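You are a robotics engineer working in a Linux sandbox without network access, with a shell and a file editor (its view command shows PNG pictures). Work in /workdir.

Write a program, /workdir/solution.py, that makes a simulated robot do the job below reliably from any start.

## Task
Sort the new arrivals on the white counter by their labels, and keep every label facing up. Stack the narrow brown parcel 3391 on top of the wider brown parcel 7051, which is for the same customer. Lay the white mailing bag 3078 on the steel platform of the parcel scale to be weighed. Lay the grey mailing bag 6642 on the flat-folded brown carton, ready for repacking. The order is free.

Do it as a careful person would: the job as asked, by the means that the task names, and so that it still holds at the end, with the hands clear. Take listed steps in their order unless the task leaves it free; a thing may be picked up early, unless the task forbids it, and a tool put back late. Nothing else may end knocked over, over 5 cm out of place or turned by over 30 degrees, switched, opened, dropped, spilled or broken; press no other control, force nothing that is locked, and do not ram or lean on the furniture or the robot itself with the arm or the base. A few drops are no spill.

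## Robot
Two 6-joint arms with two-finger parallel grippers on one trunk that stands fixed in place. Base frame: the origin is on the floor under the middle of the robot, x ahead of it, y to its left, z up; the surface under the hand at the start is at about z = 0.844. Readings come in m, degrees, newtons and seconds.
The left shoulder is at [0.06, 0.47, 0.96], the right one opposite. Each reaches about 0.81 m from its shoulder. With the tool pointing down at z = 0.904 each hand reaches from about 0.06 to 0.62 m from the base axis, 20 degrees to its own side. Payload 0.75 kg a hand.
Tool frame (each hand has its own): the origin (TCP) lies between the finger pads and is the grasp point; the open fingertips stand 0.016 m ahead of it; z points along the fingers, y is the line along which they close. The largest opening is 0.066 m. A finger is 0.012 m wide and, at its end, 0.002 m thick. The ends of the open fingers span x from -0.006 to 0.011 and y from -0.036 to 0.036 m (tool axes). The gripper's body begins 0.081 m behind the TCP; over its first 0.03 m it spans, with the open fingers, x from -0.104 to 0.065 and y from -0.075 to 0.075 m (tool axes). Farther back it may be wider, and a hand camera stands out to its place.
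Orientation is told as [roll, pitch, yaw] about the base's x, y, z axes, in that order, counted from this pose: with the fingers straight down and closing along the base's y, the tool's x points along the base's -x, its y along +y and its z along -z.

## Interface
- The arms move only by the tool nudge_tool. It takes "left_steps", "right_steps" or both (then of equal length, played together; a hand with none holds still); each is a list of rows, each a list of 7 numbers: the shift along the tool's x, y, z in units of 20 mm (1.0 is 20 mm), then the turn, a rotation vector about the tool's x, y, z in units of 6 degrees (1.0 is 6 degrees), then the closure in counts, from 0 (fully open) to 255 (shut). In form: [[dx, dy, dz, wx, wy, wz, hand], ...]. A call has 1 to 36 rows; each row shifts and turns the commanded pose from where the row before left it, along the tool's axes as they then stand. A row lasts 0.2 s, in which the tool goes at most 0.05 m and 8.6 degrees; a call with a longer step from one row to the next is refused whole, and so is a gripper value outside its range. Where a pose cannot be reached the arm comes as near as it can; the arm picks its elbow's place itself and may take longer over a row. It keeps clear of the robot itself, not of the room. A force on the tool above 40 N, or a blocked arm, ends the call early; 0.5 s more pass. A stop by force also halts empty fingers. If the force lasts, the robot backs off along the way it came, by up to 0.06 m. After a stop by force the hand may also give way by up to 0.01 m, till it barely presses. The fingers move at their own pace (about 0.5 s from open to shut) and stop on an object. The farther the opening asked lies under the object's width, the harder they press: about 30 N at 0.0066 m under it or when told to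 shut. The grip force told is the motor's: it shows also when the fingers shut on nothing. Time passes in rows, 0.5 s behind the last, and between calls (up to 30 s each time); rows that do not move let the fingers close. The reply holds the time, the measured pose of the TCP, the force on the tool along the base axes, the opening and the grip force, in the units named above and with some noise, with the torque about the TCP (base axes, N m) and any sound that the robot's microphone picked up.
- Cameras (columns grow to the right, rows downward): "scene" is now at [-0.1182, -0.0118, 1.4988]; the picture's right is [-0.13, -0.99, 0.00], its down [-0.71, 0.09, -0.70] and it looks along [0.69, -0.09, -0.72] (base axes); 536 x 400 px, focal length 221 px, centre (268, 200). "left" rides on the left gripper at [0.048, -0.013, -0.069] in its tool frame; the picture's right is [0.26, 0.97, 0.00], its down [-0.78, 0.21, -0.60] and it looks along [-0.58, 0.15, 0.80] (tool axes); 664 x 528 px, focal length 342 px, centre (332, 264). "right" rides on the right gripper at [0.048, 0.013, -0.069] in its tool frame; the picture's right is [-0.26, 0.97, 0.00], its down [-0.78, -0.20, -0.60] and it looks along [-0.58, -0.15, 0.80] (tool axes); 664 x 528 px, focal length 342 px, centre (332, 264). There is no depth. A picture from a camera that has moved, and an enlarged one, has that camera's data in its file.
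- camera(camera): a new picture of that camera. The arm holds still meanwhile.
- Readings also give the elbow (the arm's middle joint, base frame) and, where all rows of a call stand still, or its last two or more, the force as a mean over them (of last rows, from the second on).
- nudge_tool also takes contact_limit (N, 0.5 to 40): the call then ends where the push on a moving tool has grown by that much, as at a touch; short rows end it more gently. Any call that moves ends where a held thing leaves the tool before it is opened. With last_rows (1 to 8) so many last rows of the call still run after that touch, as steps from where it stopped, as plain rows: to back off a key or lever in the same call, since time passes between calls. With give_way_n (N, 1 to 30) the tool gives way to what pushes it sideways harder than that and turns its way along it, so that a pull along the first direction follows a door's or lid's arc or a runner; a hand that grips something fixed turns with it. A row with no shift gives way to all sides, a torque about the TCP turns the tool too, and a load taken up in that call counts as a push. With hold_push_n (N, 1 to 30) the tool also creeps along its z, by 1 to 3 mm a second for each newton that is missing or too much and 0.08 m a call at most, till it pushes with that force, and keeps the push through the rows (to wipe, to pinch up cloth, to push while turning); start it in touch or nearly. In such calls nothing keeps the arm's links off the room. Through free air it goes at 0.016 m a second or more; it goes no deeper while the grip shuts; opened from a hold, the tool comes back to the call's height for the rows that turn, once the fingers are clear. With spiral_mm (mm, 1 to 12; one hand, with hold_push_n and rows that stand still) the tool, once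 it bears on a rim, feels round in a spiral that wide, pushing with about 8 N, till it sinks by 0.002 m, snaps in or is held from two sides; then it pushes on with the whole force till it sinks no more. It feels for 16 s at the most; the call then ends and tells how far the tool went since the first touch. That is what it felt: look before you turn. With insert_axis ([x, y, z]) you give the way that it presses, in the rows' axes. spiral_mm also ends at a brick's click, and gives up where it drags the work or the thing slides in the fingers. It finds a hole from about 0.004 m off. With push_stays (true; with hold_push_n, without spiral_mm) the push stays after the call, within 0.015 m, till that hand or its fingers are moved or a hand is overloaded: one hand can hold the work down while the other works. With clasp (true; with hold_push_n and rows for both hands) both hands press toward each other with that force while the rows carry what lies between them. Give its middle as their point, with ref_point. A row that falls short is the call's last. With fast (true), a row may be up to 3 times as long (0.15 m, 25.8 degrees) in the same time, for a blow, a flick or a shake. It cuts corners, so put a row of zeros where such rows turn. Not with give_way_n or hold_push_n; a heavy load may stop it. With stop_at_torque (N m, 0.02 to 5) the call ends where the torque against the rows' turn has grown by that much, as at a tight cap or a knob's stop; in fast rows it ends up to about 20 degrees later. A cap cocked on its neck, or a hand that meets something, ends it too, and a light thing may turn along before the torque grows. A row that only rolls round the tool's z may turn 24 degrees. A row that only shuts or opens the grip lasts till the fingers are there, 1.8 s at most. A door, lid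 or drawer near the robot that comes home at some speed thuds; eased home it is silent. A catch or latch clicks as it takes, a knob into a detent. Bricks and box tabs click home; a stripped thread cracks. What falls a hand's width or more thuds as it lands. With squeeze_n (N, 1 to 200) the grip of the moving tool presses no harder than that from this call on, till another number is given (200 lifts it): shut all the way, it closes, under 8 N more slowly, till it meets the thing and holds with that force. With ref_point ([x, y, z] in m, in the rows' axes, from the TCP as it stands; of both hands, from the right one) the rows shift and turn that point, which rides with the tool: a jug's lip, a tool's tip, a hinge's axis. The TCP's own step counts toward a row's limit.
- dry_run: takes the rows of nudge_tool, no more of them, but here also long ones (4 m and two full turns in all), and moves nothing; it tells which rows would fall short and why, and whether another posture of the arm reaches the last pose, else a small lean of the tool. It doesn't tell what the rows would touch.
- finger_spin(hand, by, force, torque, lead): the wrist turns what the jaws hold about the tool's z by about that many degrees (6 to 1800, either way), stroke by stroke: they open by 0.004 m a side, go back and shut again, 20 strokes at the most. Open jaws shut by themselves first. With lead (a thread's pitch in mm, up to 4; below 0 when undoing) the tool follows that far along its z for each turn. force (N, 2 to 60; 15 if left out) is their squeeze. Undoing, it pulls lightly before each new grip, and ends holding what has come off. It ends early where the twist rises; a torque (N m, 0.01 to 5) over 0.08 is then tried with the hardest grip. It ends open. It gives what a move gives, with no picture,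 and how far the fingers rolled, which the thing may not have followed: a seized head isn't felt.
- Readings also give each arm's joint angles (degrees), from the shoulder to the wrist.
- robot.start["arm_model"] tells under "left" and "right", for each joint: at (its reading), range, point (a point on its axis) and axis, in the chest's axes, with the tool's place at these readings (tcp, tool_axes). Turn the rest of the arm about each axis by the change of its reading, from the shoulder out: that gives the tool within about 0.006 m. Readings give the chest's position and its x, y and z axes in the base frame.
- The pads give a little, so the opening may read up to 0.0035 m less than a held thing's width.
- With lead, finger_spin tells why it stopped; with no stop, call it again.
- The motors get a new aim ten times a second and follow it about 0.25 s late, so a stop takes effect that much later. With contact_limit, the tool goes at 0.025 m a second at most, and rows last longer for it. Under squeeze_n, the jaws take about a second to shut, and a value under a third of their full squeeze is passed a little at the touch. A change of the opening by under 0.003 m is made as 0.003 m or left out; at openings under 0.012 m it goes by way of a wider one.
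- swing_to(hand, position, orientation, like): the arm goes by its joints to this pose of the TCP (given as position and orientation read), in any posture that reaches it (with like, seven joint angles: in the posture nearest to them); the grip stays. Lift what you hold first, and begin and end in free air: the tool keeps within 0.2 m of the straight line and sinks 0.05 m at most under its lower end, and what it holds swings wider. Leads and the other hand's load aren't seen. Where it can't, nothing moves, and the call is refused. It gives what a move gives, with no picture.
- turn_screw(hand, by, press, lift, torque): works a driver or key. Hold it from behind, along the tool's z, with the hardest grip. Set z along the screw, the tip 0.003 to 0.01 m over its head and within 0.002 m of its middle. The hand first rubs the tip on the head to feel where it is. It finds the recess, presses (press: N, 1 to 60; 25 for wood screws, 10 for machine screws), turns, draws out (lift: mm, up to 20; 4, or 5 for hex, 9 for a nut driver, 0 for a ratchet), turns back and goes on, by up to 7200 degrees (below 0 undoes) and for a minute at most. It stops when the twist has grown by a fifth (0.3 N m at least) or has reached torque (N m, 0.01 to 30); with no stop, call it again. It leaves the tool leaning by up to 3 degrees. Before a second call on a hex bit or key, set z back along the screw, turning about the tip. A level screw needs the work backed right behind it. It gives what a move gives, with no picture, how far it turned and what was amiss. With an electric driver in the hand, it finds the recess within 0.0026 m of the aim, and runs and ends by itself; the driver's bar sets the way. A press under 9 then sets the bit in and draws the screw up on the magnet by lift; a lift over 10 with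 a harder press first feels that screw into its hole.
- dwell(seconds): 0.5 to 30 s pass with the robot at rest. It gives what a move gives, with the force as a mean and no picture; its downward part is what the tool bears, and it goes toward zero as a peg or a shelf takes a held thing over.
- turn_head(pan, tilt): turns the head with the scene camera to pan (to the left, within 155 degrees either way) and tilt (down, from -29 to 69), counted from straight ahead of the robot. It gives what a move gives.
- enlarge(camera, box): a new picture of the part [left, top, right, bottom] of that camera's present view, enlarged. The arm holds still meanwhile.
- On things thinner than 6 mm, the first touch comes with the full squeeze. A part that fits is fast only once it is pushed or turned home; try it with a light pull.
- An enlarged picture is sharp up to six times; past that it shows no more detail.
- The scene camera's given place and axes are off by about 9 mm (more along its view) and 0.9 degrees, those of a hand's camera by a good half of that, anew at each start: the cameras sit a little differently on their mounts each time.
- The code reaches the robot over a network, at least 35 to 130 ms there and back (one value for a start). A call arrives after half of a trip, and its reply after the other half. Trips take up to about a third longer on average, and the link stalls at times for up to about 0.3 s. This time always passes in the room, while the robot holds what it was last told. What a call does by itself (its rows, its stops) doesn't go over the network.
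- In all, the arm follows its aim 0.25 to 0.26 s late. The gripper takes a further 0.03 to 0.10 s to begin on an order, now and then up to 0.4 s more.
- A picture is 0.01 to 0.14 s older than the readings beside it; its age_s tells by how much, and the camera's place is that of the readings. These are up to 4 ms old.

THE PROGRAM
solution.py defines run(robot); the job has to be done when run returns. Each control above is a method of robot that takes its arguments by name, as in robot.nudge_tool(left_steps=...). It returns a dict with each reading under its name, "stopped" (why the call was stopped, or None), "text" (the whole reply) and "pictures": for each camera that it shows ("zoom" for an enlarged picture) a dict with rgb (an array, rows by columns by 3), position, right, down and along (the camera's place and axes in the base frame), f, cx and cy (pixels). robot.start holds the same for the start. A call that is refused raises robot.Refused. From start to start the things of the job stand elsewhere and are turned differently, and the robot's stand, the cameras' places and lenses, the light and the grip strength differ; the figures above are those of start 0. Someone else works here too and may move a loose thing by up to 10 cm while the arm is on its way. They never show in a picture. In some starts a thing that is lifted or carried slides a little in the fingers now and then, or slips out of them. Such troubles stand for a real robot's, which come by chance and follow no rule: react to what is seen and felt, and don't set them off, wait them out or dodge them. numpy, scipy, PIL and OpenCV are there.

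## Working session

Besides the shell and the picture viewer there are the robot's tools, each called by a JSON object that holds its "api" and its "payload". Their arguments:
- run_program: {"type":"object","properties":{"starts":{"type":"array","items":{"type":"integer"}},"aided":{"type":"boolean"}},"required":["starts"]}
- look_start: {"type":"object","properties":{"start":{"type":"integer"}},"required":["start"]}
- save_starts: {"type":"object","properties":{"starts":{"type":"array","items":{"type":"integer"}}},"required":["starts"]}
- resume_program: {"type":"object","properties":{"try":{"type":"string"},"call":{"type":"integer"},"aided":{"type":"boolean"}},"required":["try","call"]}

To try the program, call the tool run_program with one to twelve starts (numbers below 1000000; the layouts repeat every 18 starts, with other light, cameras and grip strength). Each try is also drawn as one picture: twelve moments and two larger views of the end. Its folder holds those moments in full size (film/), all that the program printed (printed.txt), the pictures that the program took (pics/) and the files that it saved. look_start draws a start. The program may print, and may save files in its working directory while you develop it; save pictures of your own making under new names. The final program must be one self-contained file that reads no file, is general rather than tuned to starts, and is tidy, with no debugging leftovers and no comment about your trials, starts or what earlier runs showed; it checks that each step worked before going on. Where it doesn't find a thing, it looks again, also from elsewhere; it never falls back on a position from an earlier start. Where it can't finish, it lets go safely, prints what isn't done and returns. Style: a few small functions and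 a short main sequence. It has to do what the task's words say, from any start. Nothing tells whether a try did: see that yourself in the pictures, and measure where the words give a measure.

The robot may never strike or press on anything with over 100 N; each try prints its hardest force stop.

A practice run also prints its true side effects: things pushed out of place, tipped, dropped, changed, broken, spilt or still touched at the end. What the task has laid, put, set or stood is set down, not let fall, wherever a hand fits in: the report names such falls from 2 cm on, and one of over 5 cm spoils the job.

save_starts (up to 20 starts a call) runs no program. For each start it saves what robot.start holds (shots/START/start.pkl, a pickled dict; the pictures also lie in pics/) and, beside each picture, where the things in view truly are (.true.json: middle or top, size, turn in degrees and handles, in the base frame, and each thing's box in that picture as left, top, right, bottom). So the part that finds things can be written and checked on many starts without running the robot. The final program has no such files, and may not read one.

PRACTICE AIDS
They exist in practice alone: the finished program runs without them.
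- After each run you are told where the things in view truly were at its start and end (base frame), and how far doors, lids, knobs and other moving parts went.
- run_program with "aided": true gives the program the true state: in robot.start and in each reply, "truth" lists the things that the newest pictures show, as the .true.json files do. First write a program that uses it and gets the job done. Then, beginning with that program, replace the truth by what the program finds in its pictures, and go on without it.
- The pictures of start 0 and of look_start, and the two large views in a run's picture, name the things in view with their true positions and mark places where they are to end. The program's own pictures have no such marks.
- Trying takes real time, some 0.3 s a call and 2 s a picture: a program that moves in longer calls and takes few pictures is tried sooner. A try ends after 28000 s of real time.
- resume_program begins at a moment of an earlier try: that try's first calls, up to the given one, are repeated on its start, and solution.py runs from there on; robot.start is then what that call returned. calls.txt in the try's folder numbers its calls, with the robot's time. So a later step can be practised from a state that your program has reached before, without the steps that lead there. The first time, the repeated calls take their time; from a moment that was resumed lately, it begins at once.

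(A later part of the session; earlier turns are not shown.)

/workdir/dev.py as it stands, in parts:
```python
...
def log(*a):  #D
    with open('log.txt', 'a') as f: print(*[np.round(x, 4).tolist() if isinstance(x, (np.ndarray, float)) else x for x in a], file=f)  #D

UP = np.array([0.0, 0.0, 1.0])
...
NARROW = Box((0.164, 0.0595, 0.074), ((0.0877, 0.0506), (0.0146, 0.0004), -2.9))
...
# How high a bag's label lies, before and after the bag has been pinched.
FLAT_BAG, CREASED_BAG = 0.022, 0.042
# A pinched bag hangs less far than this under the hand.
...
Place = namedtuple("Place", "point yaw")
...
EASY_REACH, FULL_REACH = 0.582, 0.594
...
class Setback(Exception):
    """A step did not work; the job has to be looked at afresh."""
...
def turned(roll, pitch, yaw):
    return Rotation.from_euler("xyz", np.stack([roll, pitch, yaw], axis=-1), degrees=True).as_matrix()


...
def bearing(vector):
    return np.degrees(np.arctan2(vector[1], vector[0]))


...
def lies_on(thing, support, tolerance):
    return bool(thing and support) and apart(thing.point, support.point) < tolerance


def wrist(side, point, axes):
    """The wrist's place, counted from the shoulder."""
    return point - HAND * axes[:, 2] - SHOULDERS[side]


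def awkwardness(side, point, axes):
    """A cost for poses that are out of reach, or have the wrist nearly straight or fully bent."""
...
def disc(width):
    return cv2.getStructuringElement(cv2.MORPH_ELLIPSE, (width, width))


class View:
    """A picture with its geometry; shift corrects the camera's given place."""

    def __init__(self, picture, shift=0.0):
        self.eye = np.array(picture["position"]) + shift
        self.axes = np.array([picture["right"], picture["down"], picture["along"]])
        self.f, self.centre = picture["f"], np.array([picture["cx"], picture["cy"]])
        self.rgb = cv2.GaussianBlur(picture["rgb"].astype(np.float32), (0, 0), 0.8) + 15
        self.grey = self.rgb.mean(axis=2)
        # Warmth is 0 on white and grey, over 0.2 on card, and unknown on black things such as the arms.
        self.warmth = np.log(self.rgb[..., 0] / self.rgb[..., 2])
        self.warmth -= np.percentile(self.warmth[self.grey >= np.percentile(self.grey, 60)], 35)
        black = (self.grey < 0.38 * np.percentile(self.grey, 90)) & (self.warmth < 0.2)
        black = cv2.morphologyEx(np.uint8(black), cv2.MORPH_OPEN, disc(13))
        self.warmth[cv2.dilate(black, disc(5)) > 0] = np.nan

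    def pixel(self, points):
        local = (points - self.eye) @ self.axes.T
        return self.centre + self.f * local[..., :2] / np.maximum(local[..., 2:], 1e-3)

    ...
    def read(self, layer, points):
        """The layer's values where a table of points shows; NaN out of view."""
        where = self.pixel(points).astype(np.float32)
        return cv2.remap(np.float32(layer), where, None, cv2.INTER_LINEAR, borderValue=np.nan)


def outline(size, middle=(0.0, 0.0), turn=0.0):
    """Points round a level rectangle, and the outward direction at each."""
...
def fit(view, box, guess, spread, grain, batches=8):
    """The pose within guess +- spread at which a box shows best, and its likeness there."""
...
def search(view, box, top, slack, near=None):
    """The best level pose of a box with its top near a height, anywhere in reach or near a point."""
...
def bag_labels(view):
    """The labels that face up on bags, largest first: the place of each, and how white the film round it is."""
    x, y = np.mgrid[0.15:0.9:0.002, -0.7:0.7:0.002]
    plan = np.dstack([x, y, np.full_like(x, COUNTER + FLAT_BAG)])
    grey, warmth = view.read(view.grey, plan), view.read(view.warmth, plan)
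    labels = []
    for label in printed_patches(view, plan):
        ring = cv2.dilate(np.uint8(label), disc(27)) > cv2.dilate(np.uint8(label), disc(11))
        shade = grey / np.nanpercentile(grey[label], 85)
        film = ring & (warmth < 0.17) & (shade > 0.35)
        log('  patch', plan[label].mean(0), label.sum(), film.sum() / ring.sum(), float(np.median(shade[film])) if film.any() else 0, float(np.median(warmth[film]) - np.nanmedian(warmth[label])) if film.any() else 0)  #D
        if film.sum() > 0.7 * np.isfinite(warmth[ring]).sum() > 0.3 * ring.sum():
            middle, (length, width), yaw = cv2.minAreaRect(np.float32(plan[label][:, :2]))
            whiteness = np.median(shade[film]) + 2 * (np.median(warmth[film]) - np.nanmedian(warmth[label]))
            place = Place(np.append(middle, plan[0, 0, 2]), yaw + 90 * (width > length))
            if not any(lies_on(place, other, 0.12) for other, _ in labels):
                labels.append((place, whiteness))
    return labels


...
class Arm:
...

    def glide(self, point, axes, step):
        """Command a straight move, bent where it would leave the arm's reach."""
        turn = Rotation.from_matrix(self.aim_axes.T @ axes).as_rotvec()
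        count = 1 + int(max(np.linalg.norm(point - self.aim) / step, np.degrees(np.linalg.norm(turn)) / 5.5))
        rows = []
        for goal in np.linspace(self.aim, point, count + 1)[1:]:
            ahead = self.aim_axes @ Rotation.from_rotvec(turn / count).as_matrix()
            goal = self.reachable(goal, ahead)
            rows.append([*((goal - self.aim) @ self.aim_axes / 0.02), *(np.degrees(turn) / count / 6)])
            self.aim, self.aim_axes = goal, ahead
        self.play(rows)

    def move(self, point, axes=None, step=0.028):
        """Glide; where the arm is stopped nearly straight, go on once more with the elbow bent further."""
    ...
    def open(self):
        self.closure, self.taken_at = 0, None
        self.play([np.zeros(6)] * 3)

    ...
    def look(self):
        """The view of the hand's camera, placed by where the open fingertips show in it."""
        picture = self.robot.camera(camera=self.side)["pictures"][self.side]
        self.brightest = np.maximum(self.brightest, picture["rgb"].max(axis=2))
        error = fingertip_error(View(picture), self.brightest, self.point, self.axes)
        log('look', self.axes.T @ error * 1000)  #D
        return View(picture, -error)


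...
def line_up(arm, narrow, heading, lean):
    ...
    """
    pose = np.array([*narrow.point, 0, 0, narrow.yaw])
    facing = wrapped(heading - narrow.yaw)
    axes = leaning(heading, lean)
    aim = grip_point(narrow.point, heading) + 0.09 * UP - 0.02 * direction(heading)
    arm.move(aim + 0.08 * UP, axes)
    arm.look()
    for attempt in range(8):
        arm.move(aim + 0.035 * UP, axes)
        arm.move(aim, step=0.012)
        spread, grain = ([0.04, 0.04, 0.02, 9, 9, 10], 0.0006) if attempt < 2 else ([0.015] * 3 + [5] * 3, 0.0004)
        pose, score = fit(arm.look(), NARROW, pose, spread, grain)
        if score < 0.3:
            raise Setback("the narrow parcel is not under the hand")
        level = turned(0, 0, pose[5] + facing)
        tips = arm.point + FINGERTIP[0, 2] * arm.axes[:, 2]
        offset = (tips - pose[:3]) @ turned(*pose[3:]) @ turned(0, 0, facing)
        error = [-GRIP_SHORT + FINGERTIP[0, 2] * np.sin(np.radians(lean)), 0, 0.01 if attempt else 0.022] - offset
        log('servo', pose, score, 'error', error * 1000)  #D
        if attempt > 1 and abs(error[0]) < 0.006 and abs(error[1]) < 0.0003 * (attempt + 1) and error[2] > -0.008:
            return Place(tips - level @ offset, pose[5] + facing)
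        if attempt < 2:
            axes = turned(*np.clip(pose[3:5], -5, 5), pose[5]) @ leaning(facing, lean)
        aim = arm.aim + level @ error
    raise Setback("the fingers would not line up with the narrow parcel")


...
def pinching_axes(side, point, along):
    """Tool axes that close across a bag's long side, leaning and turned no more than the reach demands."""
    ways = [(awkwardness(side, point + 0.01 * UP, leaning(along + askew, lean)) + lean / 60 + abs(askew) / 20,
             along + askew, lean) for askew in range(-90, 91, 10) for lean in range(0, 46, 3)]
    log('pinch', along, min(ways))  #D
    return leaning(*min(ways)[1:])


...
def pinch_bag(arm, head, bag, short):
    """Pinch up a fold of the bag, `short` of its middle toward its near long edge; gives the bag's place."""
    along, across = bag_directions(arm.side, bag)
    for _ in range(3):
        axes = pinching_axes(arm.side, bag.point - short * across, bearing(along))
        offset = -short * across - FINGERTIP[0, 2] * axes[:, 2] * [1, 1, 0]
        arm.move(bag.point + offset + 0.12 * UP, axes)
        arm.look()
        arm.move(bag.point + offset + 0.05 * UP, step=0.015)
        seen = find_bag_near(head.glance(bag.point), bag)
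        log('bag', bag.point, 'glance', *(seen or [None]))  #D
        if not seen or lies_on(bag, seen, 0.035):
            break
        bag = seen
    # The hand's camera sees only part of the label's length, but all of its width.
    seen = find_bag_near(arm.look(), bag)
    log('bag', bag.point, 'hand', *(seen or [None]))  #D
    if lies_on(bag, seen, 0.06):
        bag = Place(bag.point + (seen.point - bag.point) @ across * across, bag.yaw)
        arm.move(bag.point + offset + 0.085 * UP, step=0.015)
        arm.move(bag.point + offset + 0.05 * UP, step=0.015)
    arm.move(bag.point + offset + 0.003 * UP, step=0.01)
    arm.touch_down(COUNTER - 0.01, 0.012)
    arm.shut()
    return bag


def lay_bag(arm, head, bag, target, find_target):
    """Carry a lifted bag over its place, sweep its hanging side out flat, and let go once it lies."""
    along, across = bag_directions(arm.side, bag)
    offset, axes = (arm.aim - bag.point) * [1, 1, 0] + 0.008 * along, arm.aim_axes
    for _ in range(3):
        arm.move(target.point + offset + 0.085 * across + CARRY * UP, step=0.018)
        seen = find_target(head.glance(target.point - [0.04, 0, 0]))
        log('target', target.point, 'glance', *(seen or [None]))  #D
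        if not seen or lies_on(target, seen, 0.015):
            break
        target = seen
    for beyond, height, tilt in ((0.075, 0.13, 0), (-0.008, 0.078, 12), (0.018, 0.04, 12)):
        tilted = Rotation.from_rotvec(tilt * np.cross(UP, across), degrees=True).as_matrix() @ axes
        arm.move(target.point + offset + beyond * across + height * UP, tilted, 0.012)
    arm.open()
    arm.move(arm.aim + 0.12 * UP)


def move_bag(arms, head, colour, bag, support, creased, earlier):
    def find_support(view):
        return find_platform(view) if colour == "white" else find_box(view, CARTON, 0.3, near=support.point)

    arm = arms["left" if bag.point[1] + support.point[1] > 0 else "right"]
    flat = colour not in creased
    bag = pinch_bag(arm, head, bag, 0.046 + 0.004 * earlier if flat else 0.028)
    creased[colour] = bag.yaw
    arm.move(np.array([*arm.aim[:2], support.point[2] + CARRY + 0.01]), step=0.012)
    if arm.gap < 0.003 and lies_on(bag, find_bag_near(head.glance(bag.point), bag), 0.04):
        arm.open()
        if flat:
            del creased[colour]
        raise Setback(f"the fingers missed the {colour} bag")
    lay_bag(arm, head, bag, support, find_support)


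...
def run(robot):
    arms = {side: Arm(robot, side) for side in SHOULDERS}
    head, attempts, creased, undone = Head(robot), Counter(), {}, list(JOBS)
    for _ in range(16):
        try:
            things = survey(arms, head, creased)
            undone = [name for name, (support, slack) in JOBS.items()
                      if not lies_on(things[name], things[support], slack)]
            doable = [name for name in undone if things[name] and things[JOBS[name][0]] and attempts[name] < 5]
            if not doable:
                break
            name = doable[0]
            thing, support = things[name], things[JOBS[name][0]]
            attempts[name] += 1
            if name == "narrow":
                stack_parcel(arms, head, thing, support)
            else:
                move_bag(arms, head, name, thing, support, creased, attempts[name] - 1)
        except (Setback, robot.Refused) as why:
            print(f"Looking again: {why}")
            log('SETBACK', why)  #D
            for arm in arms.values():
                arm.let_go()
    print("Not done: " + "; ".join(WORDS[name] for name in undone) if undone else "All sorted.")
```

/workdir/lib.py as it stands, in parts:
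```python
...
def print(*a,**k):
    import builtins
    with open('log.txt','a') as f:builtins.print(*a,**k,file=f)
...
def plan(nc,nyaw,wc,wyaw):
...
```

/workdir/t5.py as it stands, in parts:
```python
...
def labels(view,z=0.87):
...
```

```bash
cd /workdir && awk '/SETBACK stopped in row 3 \(left/{exit} {print}' runs/035_start111/log.txt | grep -v patch | cut -c1-175 | tail -42 | head -30; ls runs/035_start111/pics | grep -E 'left.png' | head -9 | tr '\n' ' '; python3 - <<'E'
import cv2,glob,numpy as np
fs=sorted(glob.glob('runs/035_start111/pics/*left.png'))[1:9]
ims=[cv2.resize(cv2.imread(f),(415,330),interpolation=cv2.INTER_AREA) for f in fs]
cv2.imwrite('v/a.png',np.vstack([np.hstack(ims[:4]),np.hstack(ims[4:8])]))
E
```

```text
  r 6.3 aim [0.27, -0.47, 1.12] err [2.7, -2.2, -2.4] [1.0, 0.3, -0.1] F [10.4, -0.2, 4.2] gap 0.0659 0.2 q [-2, -26, 0, 104, 1, 102, -1]  
panorama [0.4283, -0.2846, 0.8343, 0.0, 0.0, -66.454] 0.9624 [-0.0146, -0.0, 0.0157]
keys [0.2531, 0.4655, 0.878] [0.2505, 0.2973, 0.878]
find_box 0.164 0.918 [0.3085, 0.1147, 0.9124, 0.0, 0.0, 43.7617] 0.8165
find_box 0.164 1.012 [0.2317, 0.0937, 1.006, 0.0, 0.0, 43.0791] 0.3761
find_box 0.199 0.938 [0.6559, 0.1303, 0.9383, 0.0, 0.0, 180.5676] 0.7195
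find_box 0.36 0.85 [0.4139, -0.285, 0.8497, 0.0, 0.0, 113.5388] 0.9627
THING narrow [0.3044, 0.1136, 0.918] 43.7617
THING wide [0.6563, 0.1304, 0.938] 180.5676
THING carton [0.4137, -0.2848, 0.85] 113.5388
THING platform [0.3967, 0.3792, 0.888] 89.1118
THING white [0.625, 0.343, 0.866] 90.0
THING grey [0.6367, -0.1913, 0.866] 92.3373
plan (np.float64(0.8256953141839617), 'left', np.float64(223.76174771009804), 40)
  l 17.8 aim [0.3348, 0.1427, 1.07] err [0.8, 3.7, 2.1] [-0.0, -0.4, 0.7] F [-13.7, 8.1, -7.2] gap 0.0659 0.1 q [33, 15, 0, 77, 39, 97, -101]  
look [4.5525, -1.9118, -2.0902]
  l 18.9 aim [0.3348, 0.1427, 1.025] err [2.4, 0.9, 7.0] [-0.6, -0.5, 0.2] F [2.6, -0.1, 6.7] gap 0.0659 0.1 q [33, 16, 0, 83, 39, 91, -106]  
  l 20.0 aim [0.3348, 0.1427, 0.99] err [2.7, -0.3, 6.9] [-0.5, -0.6, 0.3] F [2.6, -0.7, 4.7] gap 0.0659 0.0 q [33, 18, 0, 87, 39, 86, -110]  
look [4.5094, -2.3061, -2.1349]
servo [0.2985, 0.101, 0.9289, -6.8417, -1.9344, 46.0431] 0.4554 error [36.728, -5.5566, -31.8111]
  l 21.3 aim [0.3053, 0.1201, 0.9932] err [3.9, 1.0, -7.9] [0.7, 0.9, -0.4] F [14.9, -10.0, 1.0] gap 0.0659 0.0 q [38, 14, 0, 94, 40, 77, -109]  
  l 22.5 aim [0.3053, 0.1201, 0.9582] err [2.6, 0.6, 5.9] [-0.4, -0.6, -0.1] F [2.2, -1.0, 5.8] gap 0.0659 0.0 q [38, 14, 0, 98, 41, 72, -113]  
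look [4.1583, -2.2227, -1.8749]
servo [0.2933, 0.093, 0.9234, -7.5673, -6.9123, 51.9545] 0.4097 error [12.3796, 2.015, -15.9617]
  l 23.8 aim [0.2992, 0.1091, 0.9772] err [2.3, 0.9, -8.0] [0.1, 0.7, -0.3] F [13.5, -9.8, -1.0] gap 0.0659 0.1 q [41, 12, 0, 99, 38, 68, -104]  
  l 24.9 aim [0.2992, 0.1091, 0.9422] err [2.6, 0.7, 7.1] [-0.4, -0.8, -0.3] F [2.7, 0.1, 6.7] gap 0.0659 0.1 q [41, 13, 0, 102, 39, 64, -107]  
look [4.2087, -2.4681, -1.9418]
servo [0.2909, 0.0868, 0.9189, -8.8362, -7.4519, 54.6112] 0.3795 error [6.2784, 1.3166, -5.4952]
  l 26.2 aim [0.2967, 0.1032, 0.9717] err [1.7, 2.2, -10.5] [0.8, 0.8, -0.0] F [-2.2, 1.5, -7.8] gap 0.0659 0.1 q [42, 13, 0, 99, 38, 67, -103]  
  l 27.3 aim [0.2967, 0.1032, 0.9367] err [2.7, 0.4, 9.8] [-0.5, -0.8, -0.2] F [3.1, 0.3, 11.2] gap 0.0659 0.0 q [42, 14, 0, 102, 40, 63, -107]  
000_left.png 014_left.png 017_left.png 020_left.png 024_left.png 027_left.png 031_left.png 034_left.png 055_left.png 
```

View /workdir/v/a.png

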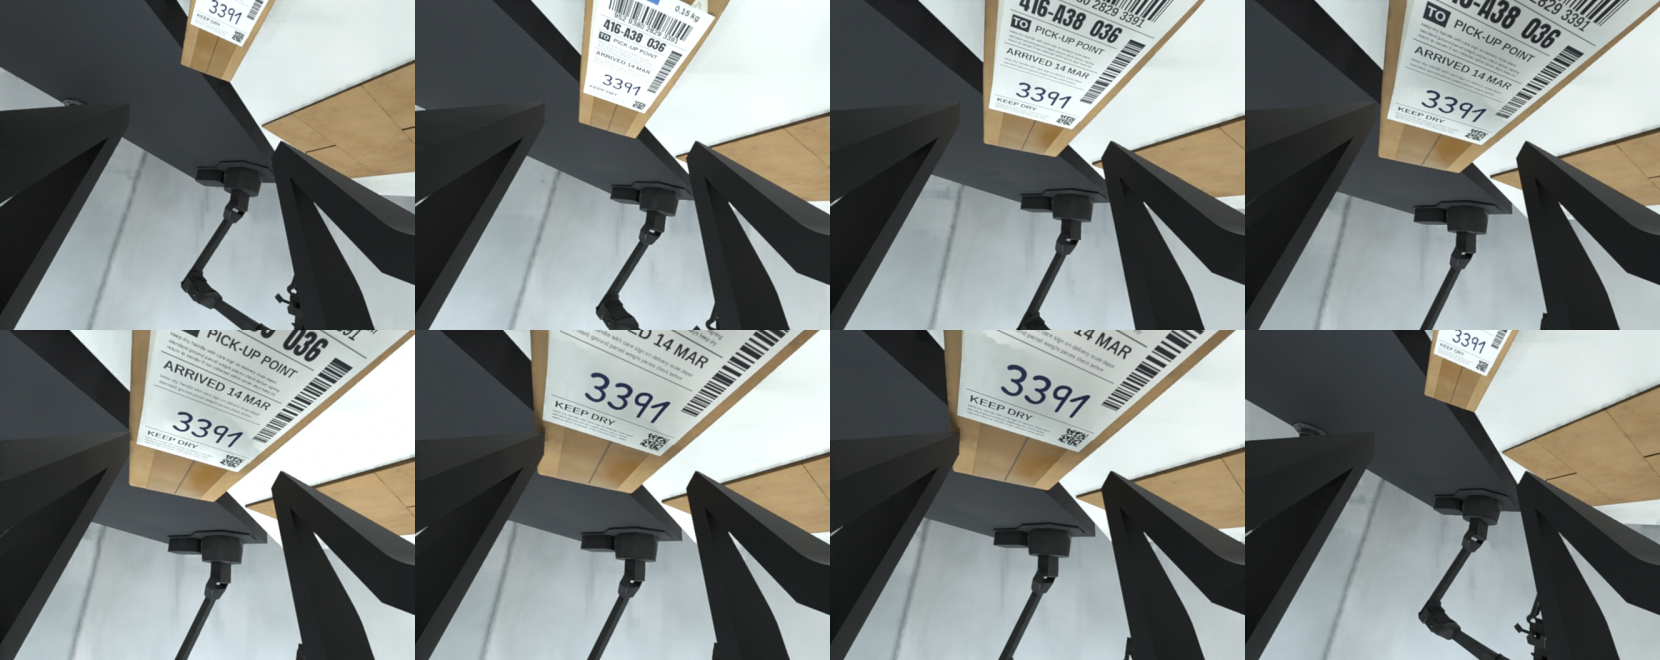

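```bash
cd /workdir && awk '/^plan/{n++} n==1' runs/035_start116/log.txt | grep -v -E 'patch|look' | cut -c1-165 | head -17; echo ...;  awk '/^plan/{n++} n==3' runs/035_start116/log.txt | grep -v -E 'patch|look' | cut -c1-165 | sed -n '12,32p'; echo ...;  awk '/^plan/{n++} n==4' runs/035_start116/log.txt | grep -v -E 'patch|look' | cut -c1-165 | sed -n '12,28p'; python3 plans.py 2>&1 | head -20
```

```text
plan (np.float64(1.2132893163002143), 'right', np.float64(135.73513006898204), 40)
  r 17.8 aim [0.3862, -0.0729, 1.07] err [1.9, -2.3, 1.4] [-0.1, -0.3, -0.7] F [-17.8, -13.4, -8.3] gap 0.066 0.0 q [36, 36, 0, 44, 40, 104, -90]  
  r 19.1 aim [0.4027, -0.0607, 1.025] err [0.0, -2.2, 3.9] [-0.2, 0.2, -0.2] F [-17.7, -13.8, -4.1] gap 0.066 0.2 q [36, 41, 0, 43, 40, 101, -93]  
  r 20.4 aim [0.4131, -0.0531, 0.99] err [0.2, -1.6, 4.8] [0.1, -0.1, 0.1] F [-9.9, -5.8, 1.1] gap 0.066 0.1 q [36, 44, 0, 43, 40, 98, -96]  
servo [0.3941, -0.0232, 0.9228, 5.2307, 0.6447, 132.8661] 0.5801 error [14.8813, -13.2496, -36.4382]
  r 21.8 aim [0.3983, -0.0445, 0.9886] err [2.1, -0.8, 2.3] [0.1, -0.5, -0.1] F [-23.4, -17.9, -6.3] gap 0.066 0.0 q [38, 44, 0, 43, 39, 98, -89]  
  r 23.1 aim [0.4064, -0.0381, 0.9536] err [1.2, -1.0, 5.2] [-0.1, -0.4, 0.1] F [-2.0, -1.9, 3.6] gap 0.066 0.0 q [38, 48, 0, 43, 39, 96, -91]  
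servo [0.3964, -0.0215, 0.9229, 6.5082, 0.1048, 132.8775] 0.5651 error [-1.2075, -7.3663, -12.8421]
  r 24.5 aim [0.402, -0.0423, 0.9757] err [1.4, -0.0, -18.3] [-1.4, 1.0, 0.1] F [25.2, 21.5, 1.8] gap 0.066 0.0 q [38, 48, 0, 43, 39, 97, -90]  
  r 25.8 aim [0.4094, -0.0365, 0.9407] err [-0.4, -0.9, 2.8] [-0.3, -0.0, 0.1] F [-17.2, -14.4, -1.3] gap 0.066 0.1 q [38, 49, 0, 43, 39, 95, -92]  
servo [0.3987, -0.0216, 0.9232, 6.3083, 0.558, 133.5967] 0.5111 error [-3.3381, -5.2962, 2.6226]
  r 27.2 aim [0.403, -0.0449, 0.9783] err [0.2, 1.3, -22.0] [-1.5, 1.4, 0.3] F [1.1, 2.7, -6.6] gap 0.066 0.0 q [38, 48, 0, 43, 39, 98, -90]  
  r 28.6 aim [0.4106, -0.0391, 0.9433] err [-0.9, 0.1, 3.3] [-0.0, -0.1, 0.2] F [-11.9, -8.9, 0.6] gap 0.066 0.0 q [38, 49, 0, 43, 39, 96, -92]  
servo [0.3986, -0.0222, 0.9235, 6.6652, 0.5453, 133.8497] 0.5353 error [-2.062, -5.7524, -0.1547]
  r 29.8 aim [0.4039, -0.046, 0.9782] err [0.9, 1.9, -21.2] [-1.2, 1.1, 0.2] F [17.1, 15.5, -2.2] gap 0.066 0.1 q [38, 48, 0, 43, 39, 98, -91]  
  r 31.4 aim [0.4115, -0.0402, 0.9432] err [-1.5, 0.6, 3.2] [-0.2, 0.0, 0.2] F [-20.9, -16.6, -2.8] gap 0.066 0.0 q [38, 49, 0, 43, 39, 96, -92]  
servo [0.3973, -0.021, 0.9235, 4.6044, 0.5464, 133.7405] 0.5225 error [0.3415, -5.4831, -0.1442]
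...
  r 116.1 aim [0.4056, -0.0424, 0.9733] err [-0.0, 1.7, -23.8] [-1.9, 1.6, 0.2] F [-2.1, -0.2, -7.5] gap 0.066 0.0 q [38, 49, 0, 42, 40, 97, -91]  
  r 117.5 aim [0.4129, -0.0368, 0.9383] err [-1.1, 0.9, 3.7] [-0.3, -0.1, 0.3] F [-9.7, -7.5, 2.5] gap 0.066 0.1 q [38, 50, 0, 42, 40, 95, -93]  
servo [0.3964, -0.0205, 0.9232, 3.6485, -0.2023, 134.3062] 0.495 error [-0.2797, -0.9222, 3.4239]
glance [-0.0011, 0.0, 0.0012]
find_box 0.164 0.918 [0.3905, -0.0237, 0.9123, 0.0, 0.0, 135.8735] 0.676
narrow by hand [0.3967, -0.0202, 0.9232] survey [0.385, -0.0229, 0.918] glance [0.3855, -0.0234, 0.918] 135.8735
  r 119.5 aim [0.4129, -0.0368, 0.9343] err [-0.5, 1.5, 5.2] [-0.1, -0.4, 0.4] F [-1.4, -0.3, 4.2] gap 0.066 0.1 q [38, 50, 0, 43, 40, 94, -94]  
  r 120.3 aim [0.4129, -0.0368, 0.9303] err [0.1, 1.8, 5.6] [-0.0, -0.5, 0.3] F [5.6, 4.8, 5.7] gap 0.066 0.0 q [38, 50, 0, 43, 40, 94, -94]  
  r 121.1 aim [0.4129, -0.0368, 0.9263] err [-0.5, 1.4, 4.3] [-0.1, -0.4, 0.3] F [6.3, 5.2, 5.7] gap 0.066 0.0 q [38, 50, 0, 44, 40, 93, -94]  
  r 121.9 aim [0.4129, -0.0368, 0.9223] err [-0.0, 2.1, 6.5] [-0.0, -0.5, 0.3] F [4.4, 3.6, 6.1] gap 0.066 0.0 q [38, 50, 0, 44, 40, 93, -95]  
  r 122.6 aim [0.4129, -0.0368, 0.9183] err [-0.3, 1.7, 6.5] [-0.0, -0.5, 0.3] F [5.9, 4.3, 5.6] gap 0.066 0.1 q [38, 50, 0, 45, 40, 92, -95]  
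  r 123.4 aim [0.4129, -0.0368, 0.9143] err [0.4, 2.3, 5.6] [0.0, -0.5, 0.3] F [4.4, 4.5, 5.8] gap 0.066 0.0 q [38, 51, 0, 45, 40, 92, -96]  
  r 124.2 aim [0.4129, -0.0368, 0.9103] err [0.4, 2.1, 6.5] [0.1, -0.5, 0.3] F [4.4, 3.7, 5.8] gap 0.066 0.2 q [38, 51, 0, 46, 40, 91, -96]  
  r 124.9 aim [0.4129, -0.0368, 0.9063] err [0.9, 2.4, 6.7] [-0.0, -0.5, 0.2] F [4.5, 2.9, 5.9] gap 0.066 0.0 q [38, 51, 0, 46, 40, 91, -96]  
  r 125.7 aim [0.4129, -0.0368, 0.9023] err [0.3, 2.4, 6.2] [-0.0, -0.5, 0.2] F [5.3, 3.1, 5.6] gap 0.066 0.0 q [38, 51, 0, 47, 40, 90, -97]  
  r 126.5 aim [0.4129, -0.0368, 0.8983] err [0.5, 2.3, 5.3] [-0.0, -0.5, 0.3] F [0.8, 1.2, 6.4] gap 0.066 0.1 q [38, 52, 0, 47, 40, 90, -97]  
  r 127.8 aim [0.4129, -0.0368, 0.8983] err [0.7, 2.3, 5.2] [0.1, -0.5, 0.3] F [11.9, 8.8, 8.2] gap 0.0595 18.1 q [38, 52, 0, 47, 40, 90, -97]  
  r 129.9 aim [0.4129, -0.0368, 0.9383] err [-0.2, 0.7, -14.5] [-1.2, 0.8, 0.3] F [-6.3, -3.4, -6.0] gap 0.0595 19.9 q [38, 52, 0, 42, 40, 94, -93]  
  r 131.7 aim [0.3885, -0.0547, 1.0325] err [7.2, 5.4, -28.4] [-1.3, 1.0, 0.0] F [-3.9, -2.2, -1.7] gap 0.022 0.1 q [38, 44, 0, 42, 40, 101, -88] stopped in row 4 (r
SETBACK stopped in row 4 (right hand): the held thing left the tool; the commanded pose is now the measured one
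  l 132.9 aim [0.27, 0.47, 1.12] err [2.4, 2.6, -3.2] [-0.9, 0.2, 0.2] F [1.6, -1.2, 1.8] gap 0.066 0.1 q [-2, -26, 0, 105, 1, 102, -1]  
...
  r 163.4 aim [0.4075, -0.0452, 0.9695] err [-0.3, 1.2, -17.0] [-1.0, 1.2, 0.2] F [-4.2, -2.4, -8.7] gap 0.0657 0.1 q [36, 50, 0, 43, 44, 98, -93]  
  r 164.6 aim [0.4105, -0.043, 0.9345] err [-0.0, 1.6, 8.2] [0.6, -0.5, 0.4] F [6.7, 5.5, 5.2] gap 0.0657 0.1 q [36, 50, 0, 45, 44, 95, -96]  
servo [0.3945, -0.0284, 0.9236, 3.9084, -0.4167, 135.27] 0.5064 error [-1.5416, 0.9135, 1.9963]
glance [0.0104, 0.0027, 0.0014]
find_box 0.164 0.918 [0.4009, -0.0294, 0.9121, 0.0, 0.0, 136.3713] 0.6937
narrow by hand [0.3949, -0.0281, 0.9234] survey [0.3948, -0.0282, 0.918] glance [0.3958, -0.0291, 0.918] 136.3713
  r 166.5 aim [0.4105, -0.043, 0.9305] err [0.7, 1.8, 10.1] [0.6, -0.5, 0.3] F [0.0, -0.7, 4.6] gap 0.0657 0.1 q [36, 50, 0, 45, 44, 95, -96]  
  r 167.3 aim [0.4105, -0.043, 0.9265] err [1.1, 2.1, 12.6] [0.8, -0.6, 0.1] F [8.1, 5.5, 9.6] gap 0.0657 0.2 q [36, 50, 0, 46, 44, 94, -97]  
  r 168.1 aim [0.4105, -0.043, 0.9225] err [1.8, 1.6, 15.3] [1.2, 0.0, -0.4] F [21.8, 13.0, 15.9] gap 0.066 0.8 q [36, 50, 0, 46, 45, 94, -97]  
SETBACK a finger landed on the narrow parcel
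  l 169.2 aim [0.27, 0.47, 1.12] err [2.4, 2.6, -3.3] [-0.9, 0.2, 0.2] F [1.6, -0.7, 1.1] gap 0.066 0.0 q [-2, -26, 0, 105, 1, 102, -1]  
  l 170.0 aim [0.27, 0.47, 1.12] err [2.4, 2.6, -3.3] [-0.9, 0.2, 0.2] F [-0.1, -1.5, 1.9] gap 0.066 0.0 q [-2, -26, 0, 105, 1, 102, -1]  
  r 171.2 aim [0.4105, -0.043, 0.9225] err [1.8, 1.6, 15.3] [1.2, 0.0, -0.5] F [21.5, 11.9, 15.7] gap 0.066 0.2 q [36, 50, 0, 46, 45, 94, -97]  
  r 173.7 aim [0.3775, -0.0671, 1.07] err [4.3, 2.4, -12.5] [-0.5, 0.6, -0.1] F [24.4, 18.0, 4.9] gap 0.0657 0.1 q [36, 39, 0, 43, 46, 105, -86]  
  l 174.5 aim [0.27, 0.47, 1.12] err [2.4, 2.6, -3.3] [-0.9, 0.2, 0.2] F [1.8, -1.8, 1.4] gap 0.066 0.2 q [-2, -26, 0, 105, 1, 102, -1]  
  r 180.2 aim [0.27, -0.47, 1.12] err [1.9, -1.9, -3.3] [1.2, 0.0, 0.5] F [8.3, 0.8, 2.2] gap 0.0657 0.0 q [-2, -27, 0, 105, 1, 102, -2]  
panorama [0.3897, -0.379, 0.85, 0.0, 0.0, 91.4345] 0.9031 [0.0105, 0.0028, 0.0014]
 0 | w[ 0.557 -0.042] l lean 50 c0.5  w y0.20 ask0 l45 g y-0.33 ask-10 l21| w[ 0.557 -0.042] l lean 50 c0.5  w y0.20 ask0 l45 g y-0.33 ask-10 l21
 1 | w[0.679 0.057] l lean 50 c2.7  w y0.30 ask0 l9 g y-0.23 ask-10 l30| w[0.679 0.057] l lean 50 c2.7  w y0.30 ask0 l9 g y-0.23 ask-10 l30
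 2 | w[ 0.531 -0.09 ] r lean 30 c0.0  w y0.15 ask10 l36 g y-0.38 ask0 l0| w[ 0.531 -0.09 ] r lean 30 c0.0  w y0.15 ask10 l36 g y-0.38 ask0 l0
 3 | w[0.656 0.138] l lean 40 c0.8  w y0.35 ask0 l0 g y-0.18 ask-10 l39| w[0.656 0.138] l lean 40 c0.8  w y0.35 ask0 l0 g y-0.18 ask-10 l39
 4 | w[ 0.592 -0.085] r lean 35 c0.4  w y0.15 ask10 l36 g y-0.38 ask0 l0| w[ 0.592 -0.085] r lean 35 c0.4  w y0.15 ask10 l36 g y-0.38 ask0 l0
 5 | w[0.651 0.141] l lean 40 c0.3  w y0.35 ask20 l45 g y-0.18 ask-30 l45| w[0.651 0.141] l lean 40 c0.3  w y0.35 ask20 l45 g y-0.18 ask-30 l45
 6 | w[0.66  0.112] l lean 40 c0.7  w y0.35 ask0 l0 g y-0.18 ask-10 l36| w[0.66  0.112] l lean 40 c0.7  w y0.35 ask0 l0 g y-0.18 ask-10 l36
 7 | w[0.655 0.071] l lean 50 c0.9  w y0.30 ask0 l9 g y-0.23 ask-10 l30| w[0.655 0.071] l lean 50 c0.9  w y0.30 ask0 l9 g y-0.23 ask-10 l30
 8 | w[ 0.619 -0.05 ] r lean 45 c1.3  w y0.20 ask0 l45 g y-0.33 ask-10 l21| w[ 0.619 -0.05 ] r lean 45 c1.3  w y0.20 ask0 l45 g y-0.33 ask-10 l21
 9 | w[0.649 0.04 ] l lean 45 c3.1  w y0.25 ask0 l33 g y-0.28 ask-10 l24| w[0.649 0.04 ] l lean 45 c3.1  w y0.25 ask0 l33 g y-0.28 ask-10 l24
10 | w[0.623 0.003] r lean 50 c1.1  w y0.25 ask0 l33 g y-0.28 ask0 l27| w[0.623 0.003] r lean 50 c1.1  w y0.25 ask0 l33 g y-0.28 ask0 l27
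11 | w[0.555 0.028] l lean 35 c0.5  w y0.25 ask0 l33 g y-0.28 ask-10 l24| w[0.555 0.028] l lean 35 c0.5  w y0.25 ask0 l33 g y-0.28 ask-10 l24
12 | w[0.575 0.01 ] l lean 40 c0.3  w y0.25 ask0 l33 g y-0.28 ask-10 l24| w[0.575 0.01 ] l lean 40 c0.3  w y0.25 ask0 l33 g y-0.28 ask-10 l24
13 | w[0.563 0.009] r lean 45 c0.6  w y0.25 ask0 l33 g y-0.28 ask0 l27| w[0.563 0.009] r lean 45 c0.6  w y0.25 ask0 l33 g y-0.28 ask0 l27
14 | w[0.55  0.024] r lean 45 c0.6  w y0.25 ask0 l33 g y-0.28 ask-10 l24| w[0.55  0.024] r lean 45 c0.6  w y0.25 ask0 l33 g y-0.28 ask-10 l24
15 | w[0.656 0.034] l lean 50 c1.6  w y0.25 ask0 l33 g y-0.28 ask-10 l24| w[0.656 0.034] l lean 50 c1.6  w y0.25 ask0 l33 g y-0.28 ask-10 l24
16 | w[0.547 0.013] l lean 40 c0.5  w y0.25 ask0 l33 g y-0.28 ask-10 l24| w[0.547 0.013] l lean 40 c0.5  w y0.25 ask0 l33 g y-0.28 ask-10 l24
17 | w[0.63  0.013] l lean 50 c1.2  w y0.25 ask20 l45 g y-0.28 ask-20 l45| w[0.63  0.013] l lean 50 c1.2  w y0.25 ask20 l45 g y-0.28 ask-20 l45
```

```bash
cd /workdir && awk '/^target \[0.42/{p=1} p' runs/035_start110/log.txt | grep -E 'patch|panorama|^look' | cut -c1-120; echo; for k in 108 113; do awk '/^target/{p=1} p' runs/035_start$k/log.txt | grep -E 'patch|panorama|^look|^THING white' | cut -c1-120 | head -24; echo; done; python3 - <<'E'
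import re,glob,numpy as np
z=[]
for f in glob.glob('runs/02[35]_*/log.txt')+glob.glob('runs/035_*/log.txt'):
    L=open(f).read().splitlines()
    for i,l in enumerate(L):
        if l.startswith('servo'):
            z.append((float(re.search(r'err \[.*?, .*?, (.*?)\]',L[i-2]).group(1)),f[5:17]))
z.sort();print(len(z),z[:3],z[-12:])
E
```

```text
panorama [0.4281, -0.4192, 0.8501, 0.0, 0.0, -83.6131] 0.9055 [-0.0008, -0.0113, -0.0229]
  patch [0.4192, -0.4158, 0.866] 3013 0.4413 0.8314 -0.0659
  patch [0.7484, -0.1308, 0.866] 1999 0.3323 0.8531 -0.001
  patch [0.4572, 0.2033, 0.866] 1742 1.0 0.9152 0.0091
panorama [0.5632, -0.1571, 0.8747, 0.0, 0.0, 77.5575] 0.4015 [-0.0008, -0.0113, -0.0229]
  patch [0.7453, -0.1372, 0.866] 1922 0.3232 0.8437 0.0029
  patch [0.4572, 0.2024, 0.866] 1751 1.0 0.9217 0.0132
  patch [0.2461, 0.1775, 0.866] 565 0.344 0.6424 0.0493
panorama [0.4268, -0.4233, 0.8507, 0.0, 0.0, 96.6427] 0.9073 [-0.0001, -0.0116, -0.0236]
  patch [0.4175, -0.4195, 0.866] 3087 0.4354 0.8482 -0.0603
  patch [0.7425, -0.1242, 0.866] 1931 0.3292 0.8487 0.0048
  patch [0.4527, 0.1991, 0.866] 1660 1.0 0.918 0.0142
look [0.6534, 2.6408, -1.32]
  patch [0.4059, 0.1891, 0.866] 1517 1.0 0.9933 0.0121
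look [2.9304, 3.661, -1.6569]
  patch [0.3816, -0.4138, 0.866] 1827 0.5426 0.7883 -0.071
  patch [0.6415, -0.0937, 0.866] 1027 0.3449 0.9346 -0.0054

panorama [0.383, -0.3747, 0.85, 0.0, 0.0, 90.5345] 0.9619 [0.0018, -0.0154, 0.0148]
  patch [0.367, 0.284, 0.866] 2023 0.9869 0.8994 0.0134
  patch [0.6529, -0.3277, 0.866] 1961 1.0 0.6713 -0.0781
  patch [0.7883, -0.0633, 0.866] 1808 0.3451 0.8227 0.0115
panorama [0.3935, -0.3818, 0.8365, 0.0, 0.0, -89.2801] 0.3622 [0.0018, -0.0154, 0.0148]
  patch [0.3638, 0.277, 0.866] 2086 0.9866 0.8982 0.0112
  patch [0.785, -0.0759, 0.866] 1882 0.4095 0.8325 0.0119
  patch [0.6497, -0.3302, 0.866] 1876 1.0 0.6618 -0.0792
panorama [0.3859, -0.3725, 0.851, 0.0, 0.0, 90.5033] 0.9573 [0.0028, -0.0158, 0.0138]
  patch [0.6572, -0.3279, 0.866] 1965 1.0 0.6708 -0.0778
  patch [0.3716, 0.289, 0.866] 1959 0.7293 0.8914 0.0144
  patch [0.7931, -0.0513, 0.866] 1911 0.3794 0.8284 0.0098
look [7.3825, -0.9068, 2.6049]
  patch [0.3338, 0.2578, 0.866] 1994 0.7773 0.9049 0.0121
look [3.0212, -0.5495, 8.7057]
  patch [0.655, -0.3292, 0.866] 2250 1.0 0.6763 -0.0822
THING white [0.321, 0.2564, 0.93] 90.0
look [6.9929, -0.6123, 2.7035]
  patch [0.3732, 0.2826, 0.866] 1828 0.827 0.9479 0.0216
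look [7.4206, -0.668, 3.0819]
  patch [0.3489, 0.2471, 0.866] 2397 0.7033 0.9533 0.0152
  patch [0.6174, -0.3118, 0.866] 1056 0.6168 1.3009 0.0064
  patch [0.4699, -0.1433, 0.866] 872 0.3683 1.1581 -0.359
  patch [0.523, -0.3489, 0.866] 723 0.2714 1.5233 -0.4483

panorama [0.4703, -0.2272, 0.85, 0.0, 0.0, 94.08] 0.9476 [-0.0002, -0.0037, 0.0253]
  patch [0.7021, -0.1789, 0.866] 2383 1.0 0.6657 -0.0788
  patch [0.4582, 0.4241, 0.866] 1466 1.0 0.9792 0.013
  patch [0.739, 0.1225, 0.866] 1301 0.0831 0.9145 0.064
  patch [0.8554, 0.2186, 0.866] 964 0.4559 0.8449 0.0069
THING white [0.4016, 0.3807, 0.93] 90.0
look [4.8273, 1.4799, 3.4099]
  patch [0.7031, -0.1572, 0.866] 1467 0.6907 0.6918 -0.0758
look [4.7992, 1.2563, 3.6264]
  patch [0.7034, -0.1606, 0.866] 2756 0.671 0.6951 -0.0626
  patch [0.7113, 0.0953, 0.866] 1592 0.4916 1.2194 -0.1737
panorama [0.4702, -0.2272, 0.8501, 0.0, 0.0, -85.8341] 0.906 [-0.0001, -0.0037, 0.0252]
  patch [0.4465, -0.2232, 0.866] 1564 0.6565 0.7874 -0.0642
  patch [0.4582, 0.424, 0.866] 1460 1.0 0.9793 0.0135
  patch [0.7389, 0.1226, 0.866] 1313 0.0801 0.9245 0.0616
  patch [0.8556, 0.2187, 0.866] 970 0.4549 0.8473 0.0062
panorama [0.4692, -0.2268, 0.8507, 0.0, 0.0, 94.0388] 0.7781 [0.0006, -0.0034, 0.0244]
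  patch [0.4559, 0.42, 0.866] 1453 1.0 0.981 0.0131
  patch [0.7366, 0.1196, 0.866] 1238 0.122 0.9427 0.0428
  patch [0.8532, 0.2096, 0.866] 1021 0.4613 0.8493 0.0061
  patch [0.4687, -0.2324, 0.866] 1019 0.8713 0.7167 -0.063
  patch [0.3013, 0.3833, 0.866] 642 0.4429 0.6869 0.0218
THING white [0.402, 0.3804, 0.93] 90.0

127 [(-2.0, '023_start17/'), (-0.7, '023_start1/l'), (-0.0, '023_start17/')] [(9.5, '025_start10/'), (9.5, '035_start108'), (9.8, '035_start111'), (10.0, '035_start108'), (10.2, '025_start10/'), (10.2, '025_start13/'), (10.2, '025_start13/'), (10.4, '035_start108'), (10.5, '035_start116'), (10.6, '035_start108'), (14.6, '035_start111'), (24.9, '035_start111')]
```

```bash
cd /workdir && python3 - <<'E'
s=open('dev.py').read()
def rep(a,b):
    global s
    assert s.count(a)==1,(s.count(a),a)
    s=s.replace(a,b)
rep('''    """A picture with its geometry; shift corrects the camera's given place."""

    def __init__(self, picture, shift=0.0):''','''    """A picture with its geometry; shift corrects the camera's given place, and no arm shows where clear is set."""

    def __init__(self, picture, shift=0.0, clear=False):''')
rep('''        black = cv2.morphologyEx(np.uint8(black), cv2.MORPH_OPEN, disc(13))
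''','''        black = cv2.morphologyEx(np.uint8(black & np.logical_not(clear)), cv2.MORPH_OPEN, disc(13))
''')
rep("return View(picture, -error)","return View(picture, -error, self.brightest > 110)")
rep("FLAT_BAG, CREASED_BAG = 0.022, 0.042","FLAT_BAG, CREASED_BAG = 0.026, 0.042")
rep('''        if film.sum() > 0.7 * np.isfinite(warmth[ring]).sum() > 0.3 * ring.sum():
            middle, (length, width), yaw = cv2.minAreaRect(np.float32(plan[label][:, :2]))
            whiteness = np.median(shade[film]) + 2 * (np.median(warmth[film]) - np.nanmedian(warmth[label]))
            place = Place(np.append(middle, plan[0, 0, 2]), yaw + 90 * (width > length))
            if not any(lies_on(place, other, 0.12) for other, _ in labels):
                labels.append((place, whiteness))
''','''        if film.sum() < 0.25 * ring.sum():
            continue
        share = film.sum() / np.isfinite(warmth[ring]).sum()
        tint = np.median(warmth[film]) - np.nanmedian(warmth[label])
        middle, (length, width), yaw = cv2.minAreaRect(np.float32(plan[label][:, :2]))
        place = Place(np.append(middle, plan[0, 0, 2]), yaw + 90 * (width > length))
        # Card shows round the label of a bunched bag as round a parcel's; grey film is then told by its blue tint.
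        on_bag = share > 0.7 or share > 0.35 and -0.12 < tint < -0.04
        if on_bag and not any(lies_on(place, other, 0.12) for other, _ in labels):
            labels.append((place, np.median(shade[film]) + 2 * tint))
''')
rep('''        arm.move(aim + 0.035 * UP, axes)
        arm.move(aim, step=0.012)
        spread, grain = ([0.04, 0.04, 0.02, 9, 9, 10], 0.0006) if attempt < 2 else ([0.015] * 3 + [5] * 3, 0.0004)
        pose, score = fit(arm.look(), NARROW, pose, spread, grain)
''','''        arm.move(aim + 0.035 * UP, axes)
        arm.move(aim, step=0.012)
        if arm.point[2] - arm.aim[2] > 0.014:
            raise Setback("a finger landed on the narrow parcel")
        spread, grain = ([0.04, 0.04, 0.02, 9, 9, 10], 0.0006) if attempt < 2 else ([0.015] * 3 + [8, 8, 5], 0.0004)
        pose, score = fit(arm.look(), NARROW, pose * [1, 1, 1, 0, 0, 1], spread, grain)
''')
rep('''        aim = arm.aim + level @ error
''','''        aim = arm.aim + level @ error
        arm.stretch_for(aim, axes)
''')
rep('''    def glide(self''','''    def stretch_for(self, point, axes):
        """Go past the easy reach, as far as this pose needs it."""
        self.reach = np.clip(np.linalg.norm(wrist(self.side, point, axes)), EASY_REACH, FULL_REACH)

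    def glide(self''')
rep("    arm.move(bag.point + offset + 0.003 * UP, step=0.01)\n","    arm.move(bag.point + offset, step=0.01)\n")
rep("offset, axes = (arm.aim - bag.point) * [1, 1, 0] + 0.008 * along, arm.aim_axes","pinch, axes = arm.taken_at\n    offset = (pinch - bag.point) * [1, 1, 0] + 0.008 * along")
rep("0.046 + 0.004 * earlier if flat","0.044 + 0.004 * earlier if flat")
rep("pinching_axes(arm.side, bag.point - short * across, bearing(along))","pinching_axes(arm.side, bag.point - short * across, bearing(along))")
rep("awkwardness(side, point + 0.01 * UP, leaning","awkwardness(side, point + 0.006 * UP, leaning")
rep("attempts[name] < 5","attempts[name] < 7")
rep("for _ in range(16):","for _ in range(22):")
open('dev.py','w').write(s)
E
cat fin.py | head -40; cat > t7.py <<'E'
"""refit the hand pictures of a run with the new View"""
import sys,glob,json,numpy as np,cv2,re,ast
import dev
from dev import *
dev.log=lambda *a:None
def load(f):
    j=json.load(open(f[:-4]+'.json'));j['rgb']=cv2.imread(f)[...,::-1].copy();return j
d=sys.argv[1];side=sys.argv[2];pose=np.array(eval(sys.argv[3]),float)
fs=sorted(glob.glob(d+f'/pics/*_{side}.png'))
br=load(fs[0])['rgb'].max(2)
ims=[]
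for i,f in enumerate(fs[1:8]):
    p=load(f);br=np.maximum(br,p['rgb'].max(2))
    if i==0: continue
    for clear in (False,br>110):
        v=View(p,0.0,clear)
        spread, grain = ([0.04, 0.04, 0.02, 9, 9, 10], 0.0006) if i < 3 else ([0.015] * 3 + [8, 8, 5], 0.0004)
        q,sc=fit(v,NARROW,pose*[1,1,1,0,0,1],spread,grain)
        print(i,np.round(q,4),round(sc,2))
    pose=q
    im=p['rgb'][...,::-1].copy();im[np.isnan(v.warmth)]=(80,0,80)
    pts=outline(NARROW.size)[0]@turned(*q[3:]).T+q[:3]
    for u in v.pixel(pts): cv2.circle(im,tuple(int(x) for x in u),3,(0,0,255),-1)
    ims.append(cv2.resize(im,(498,396),interpolation=cv2.INTER_AREA))
cv2.imwrite('v/a.png',np.vstack([np.hstack(ims[:3]),np.hstack(ims[3:6])]))
E
python3 t7.py runs/035_start111 left "[0.3044, 0.1136, 0.918,0,0,43.76]"
```

```text
"""python3 fin.py RUN [out]: last straight-ahead panorama of each start, cropped"""
import sys,glob,json,numpy as np,cv2
import dev
def load(f):
    j=json.load(open(f[:-4]+'.json')); j['rgb']=cv2.imread(f); return j
def panos(d):
    fs=sorted(glob.glob(d+'/pics/*.png'),key=lambda f:int(f.split('/')[-1].split('_')[0])); out=[]
    for i,f in enumerate(fs):
        if f.endswith('scene.png') and i+6<len(fs)+0 and all(g.endswith('zoom.png') for g in fs[i+1:i+7]):
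            T=[load(g) for g in fs[i+1:i+7]]
            if abs(T[0]['along'][1])<0.1: out.append(T)
    return out
if __name__=='__main__':
    ims=[]
    for d in sorted(glob.glob(f'runs/{sys.argv[1]}_start*'),key=lambda d:int(d.split('start')[1])):
        if len(sys.argv)>2 and d.split('start')[1] not in sys.argv[2:]: continue
        p=dev.stitch(panos(d)[-1]); im=p['rgb'][100:700,100:1500]
        im=cv2.resize(im,None,fx=0.68,fy=0.68,interpolation=cv2.INTER_AREA)
        cv2.putText(im,d[5:],(5,20),0,0.7,(0,0,255),2); ims.append(im)
    if len(ims)%2: ims.append(ims[0]*0)
    cv2.imwrite('v/fin.png',np.vstack([np.hstack(ims[i:i+2]) for i in range(0,len(ims),2)]))
1 [ 0.3002  0.1059  0.9276 -7.2404 -1.7606 45.9861] 0.46
1 [ 0.3065  0.1124  0.9299 -4.2141  2.7668 43.7329] 0.57
2 [ 0.3015  0.1078  0.9254 -6.0301 -1.9982 47.4669] 0.41
2 [ 0.306   0.1128  0.9266 -4.7371  2.5984 44.0061] 0.54
3 [ 3.03900e-01  1.12500e-01  9.25000e-01 -4.56150e+00  2.70000e-02
  4.54969e+01] 0.44
3 [ 0.3059  0.1146  0.9256 -4.2667  2.1872 44.2508] 0.51
4 [ 0.305   0.1131  0.9242 -4.2934  0.3384 45.6009] 0.39
4 [ 0.3073  0.1155  0.9249 -3.4423  2.2064 44.3794] 0.49
5 [ 0.3018  0.1098  0.9222 -5.0639 -2.5283 48.6276] 0.36
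5 [ 0.3049  0.1122  0.9224 -3.4324  2.229  43.3538] 0.39
6 [ 0.3014  0.1078  0.9226 -3.8745 -0.7296 47.1501] 0.3
6 [ 0.3034  0.1095  0.9228 -3.1475  2.1651 45.8085] 0.39
```

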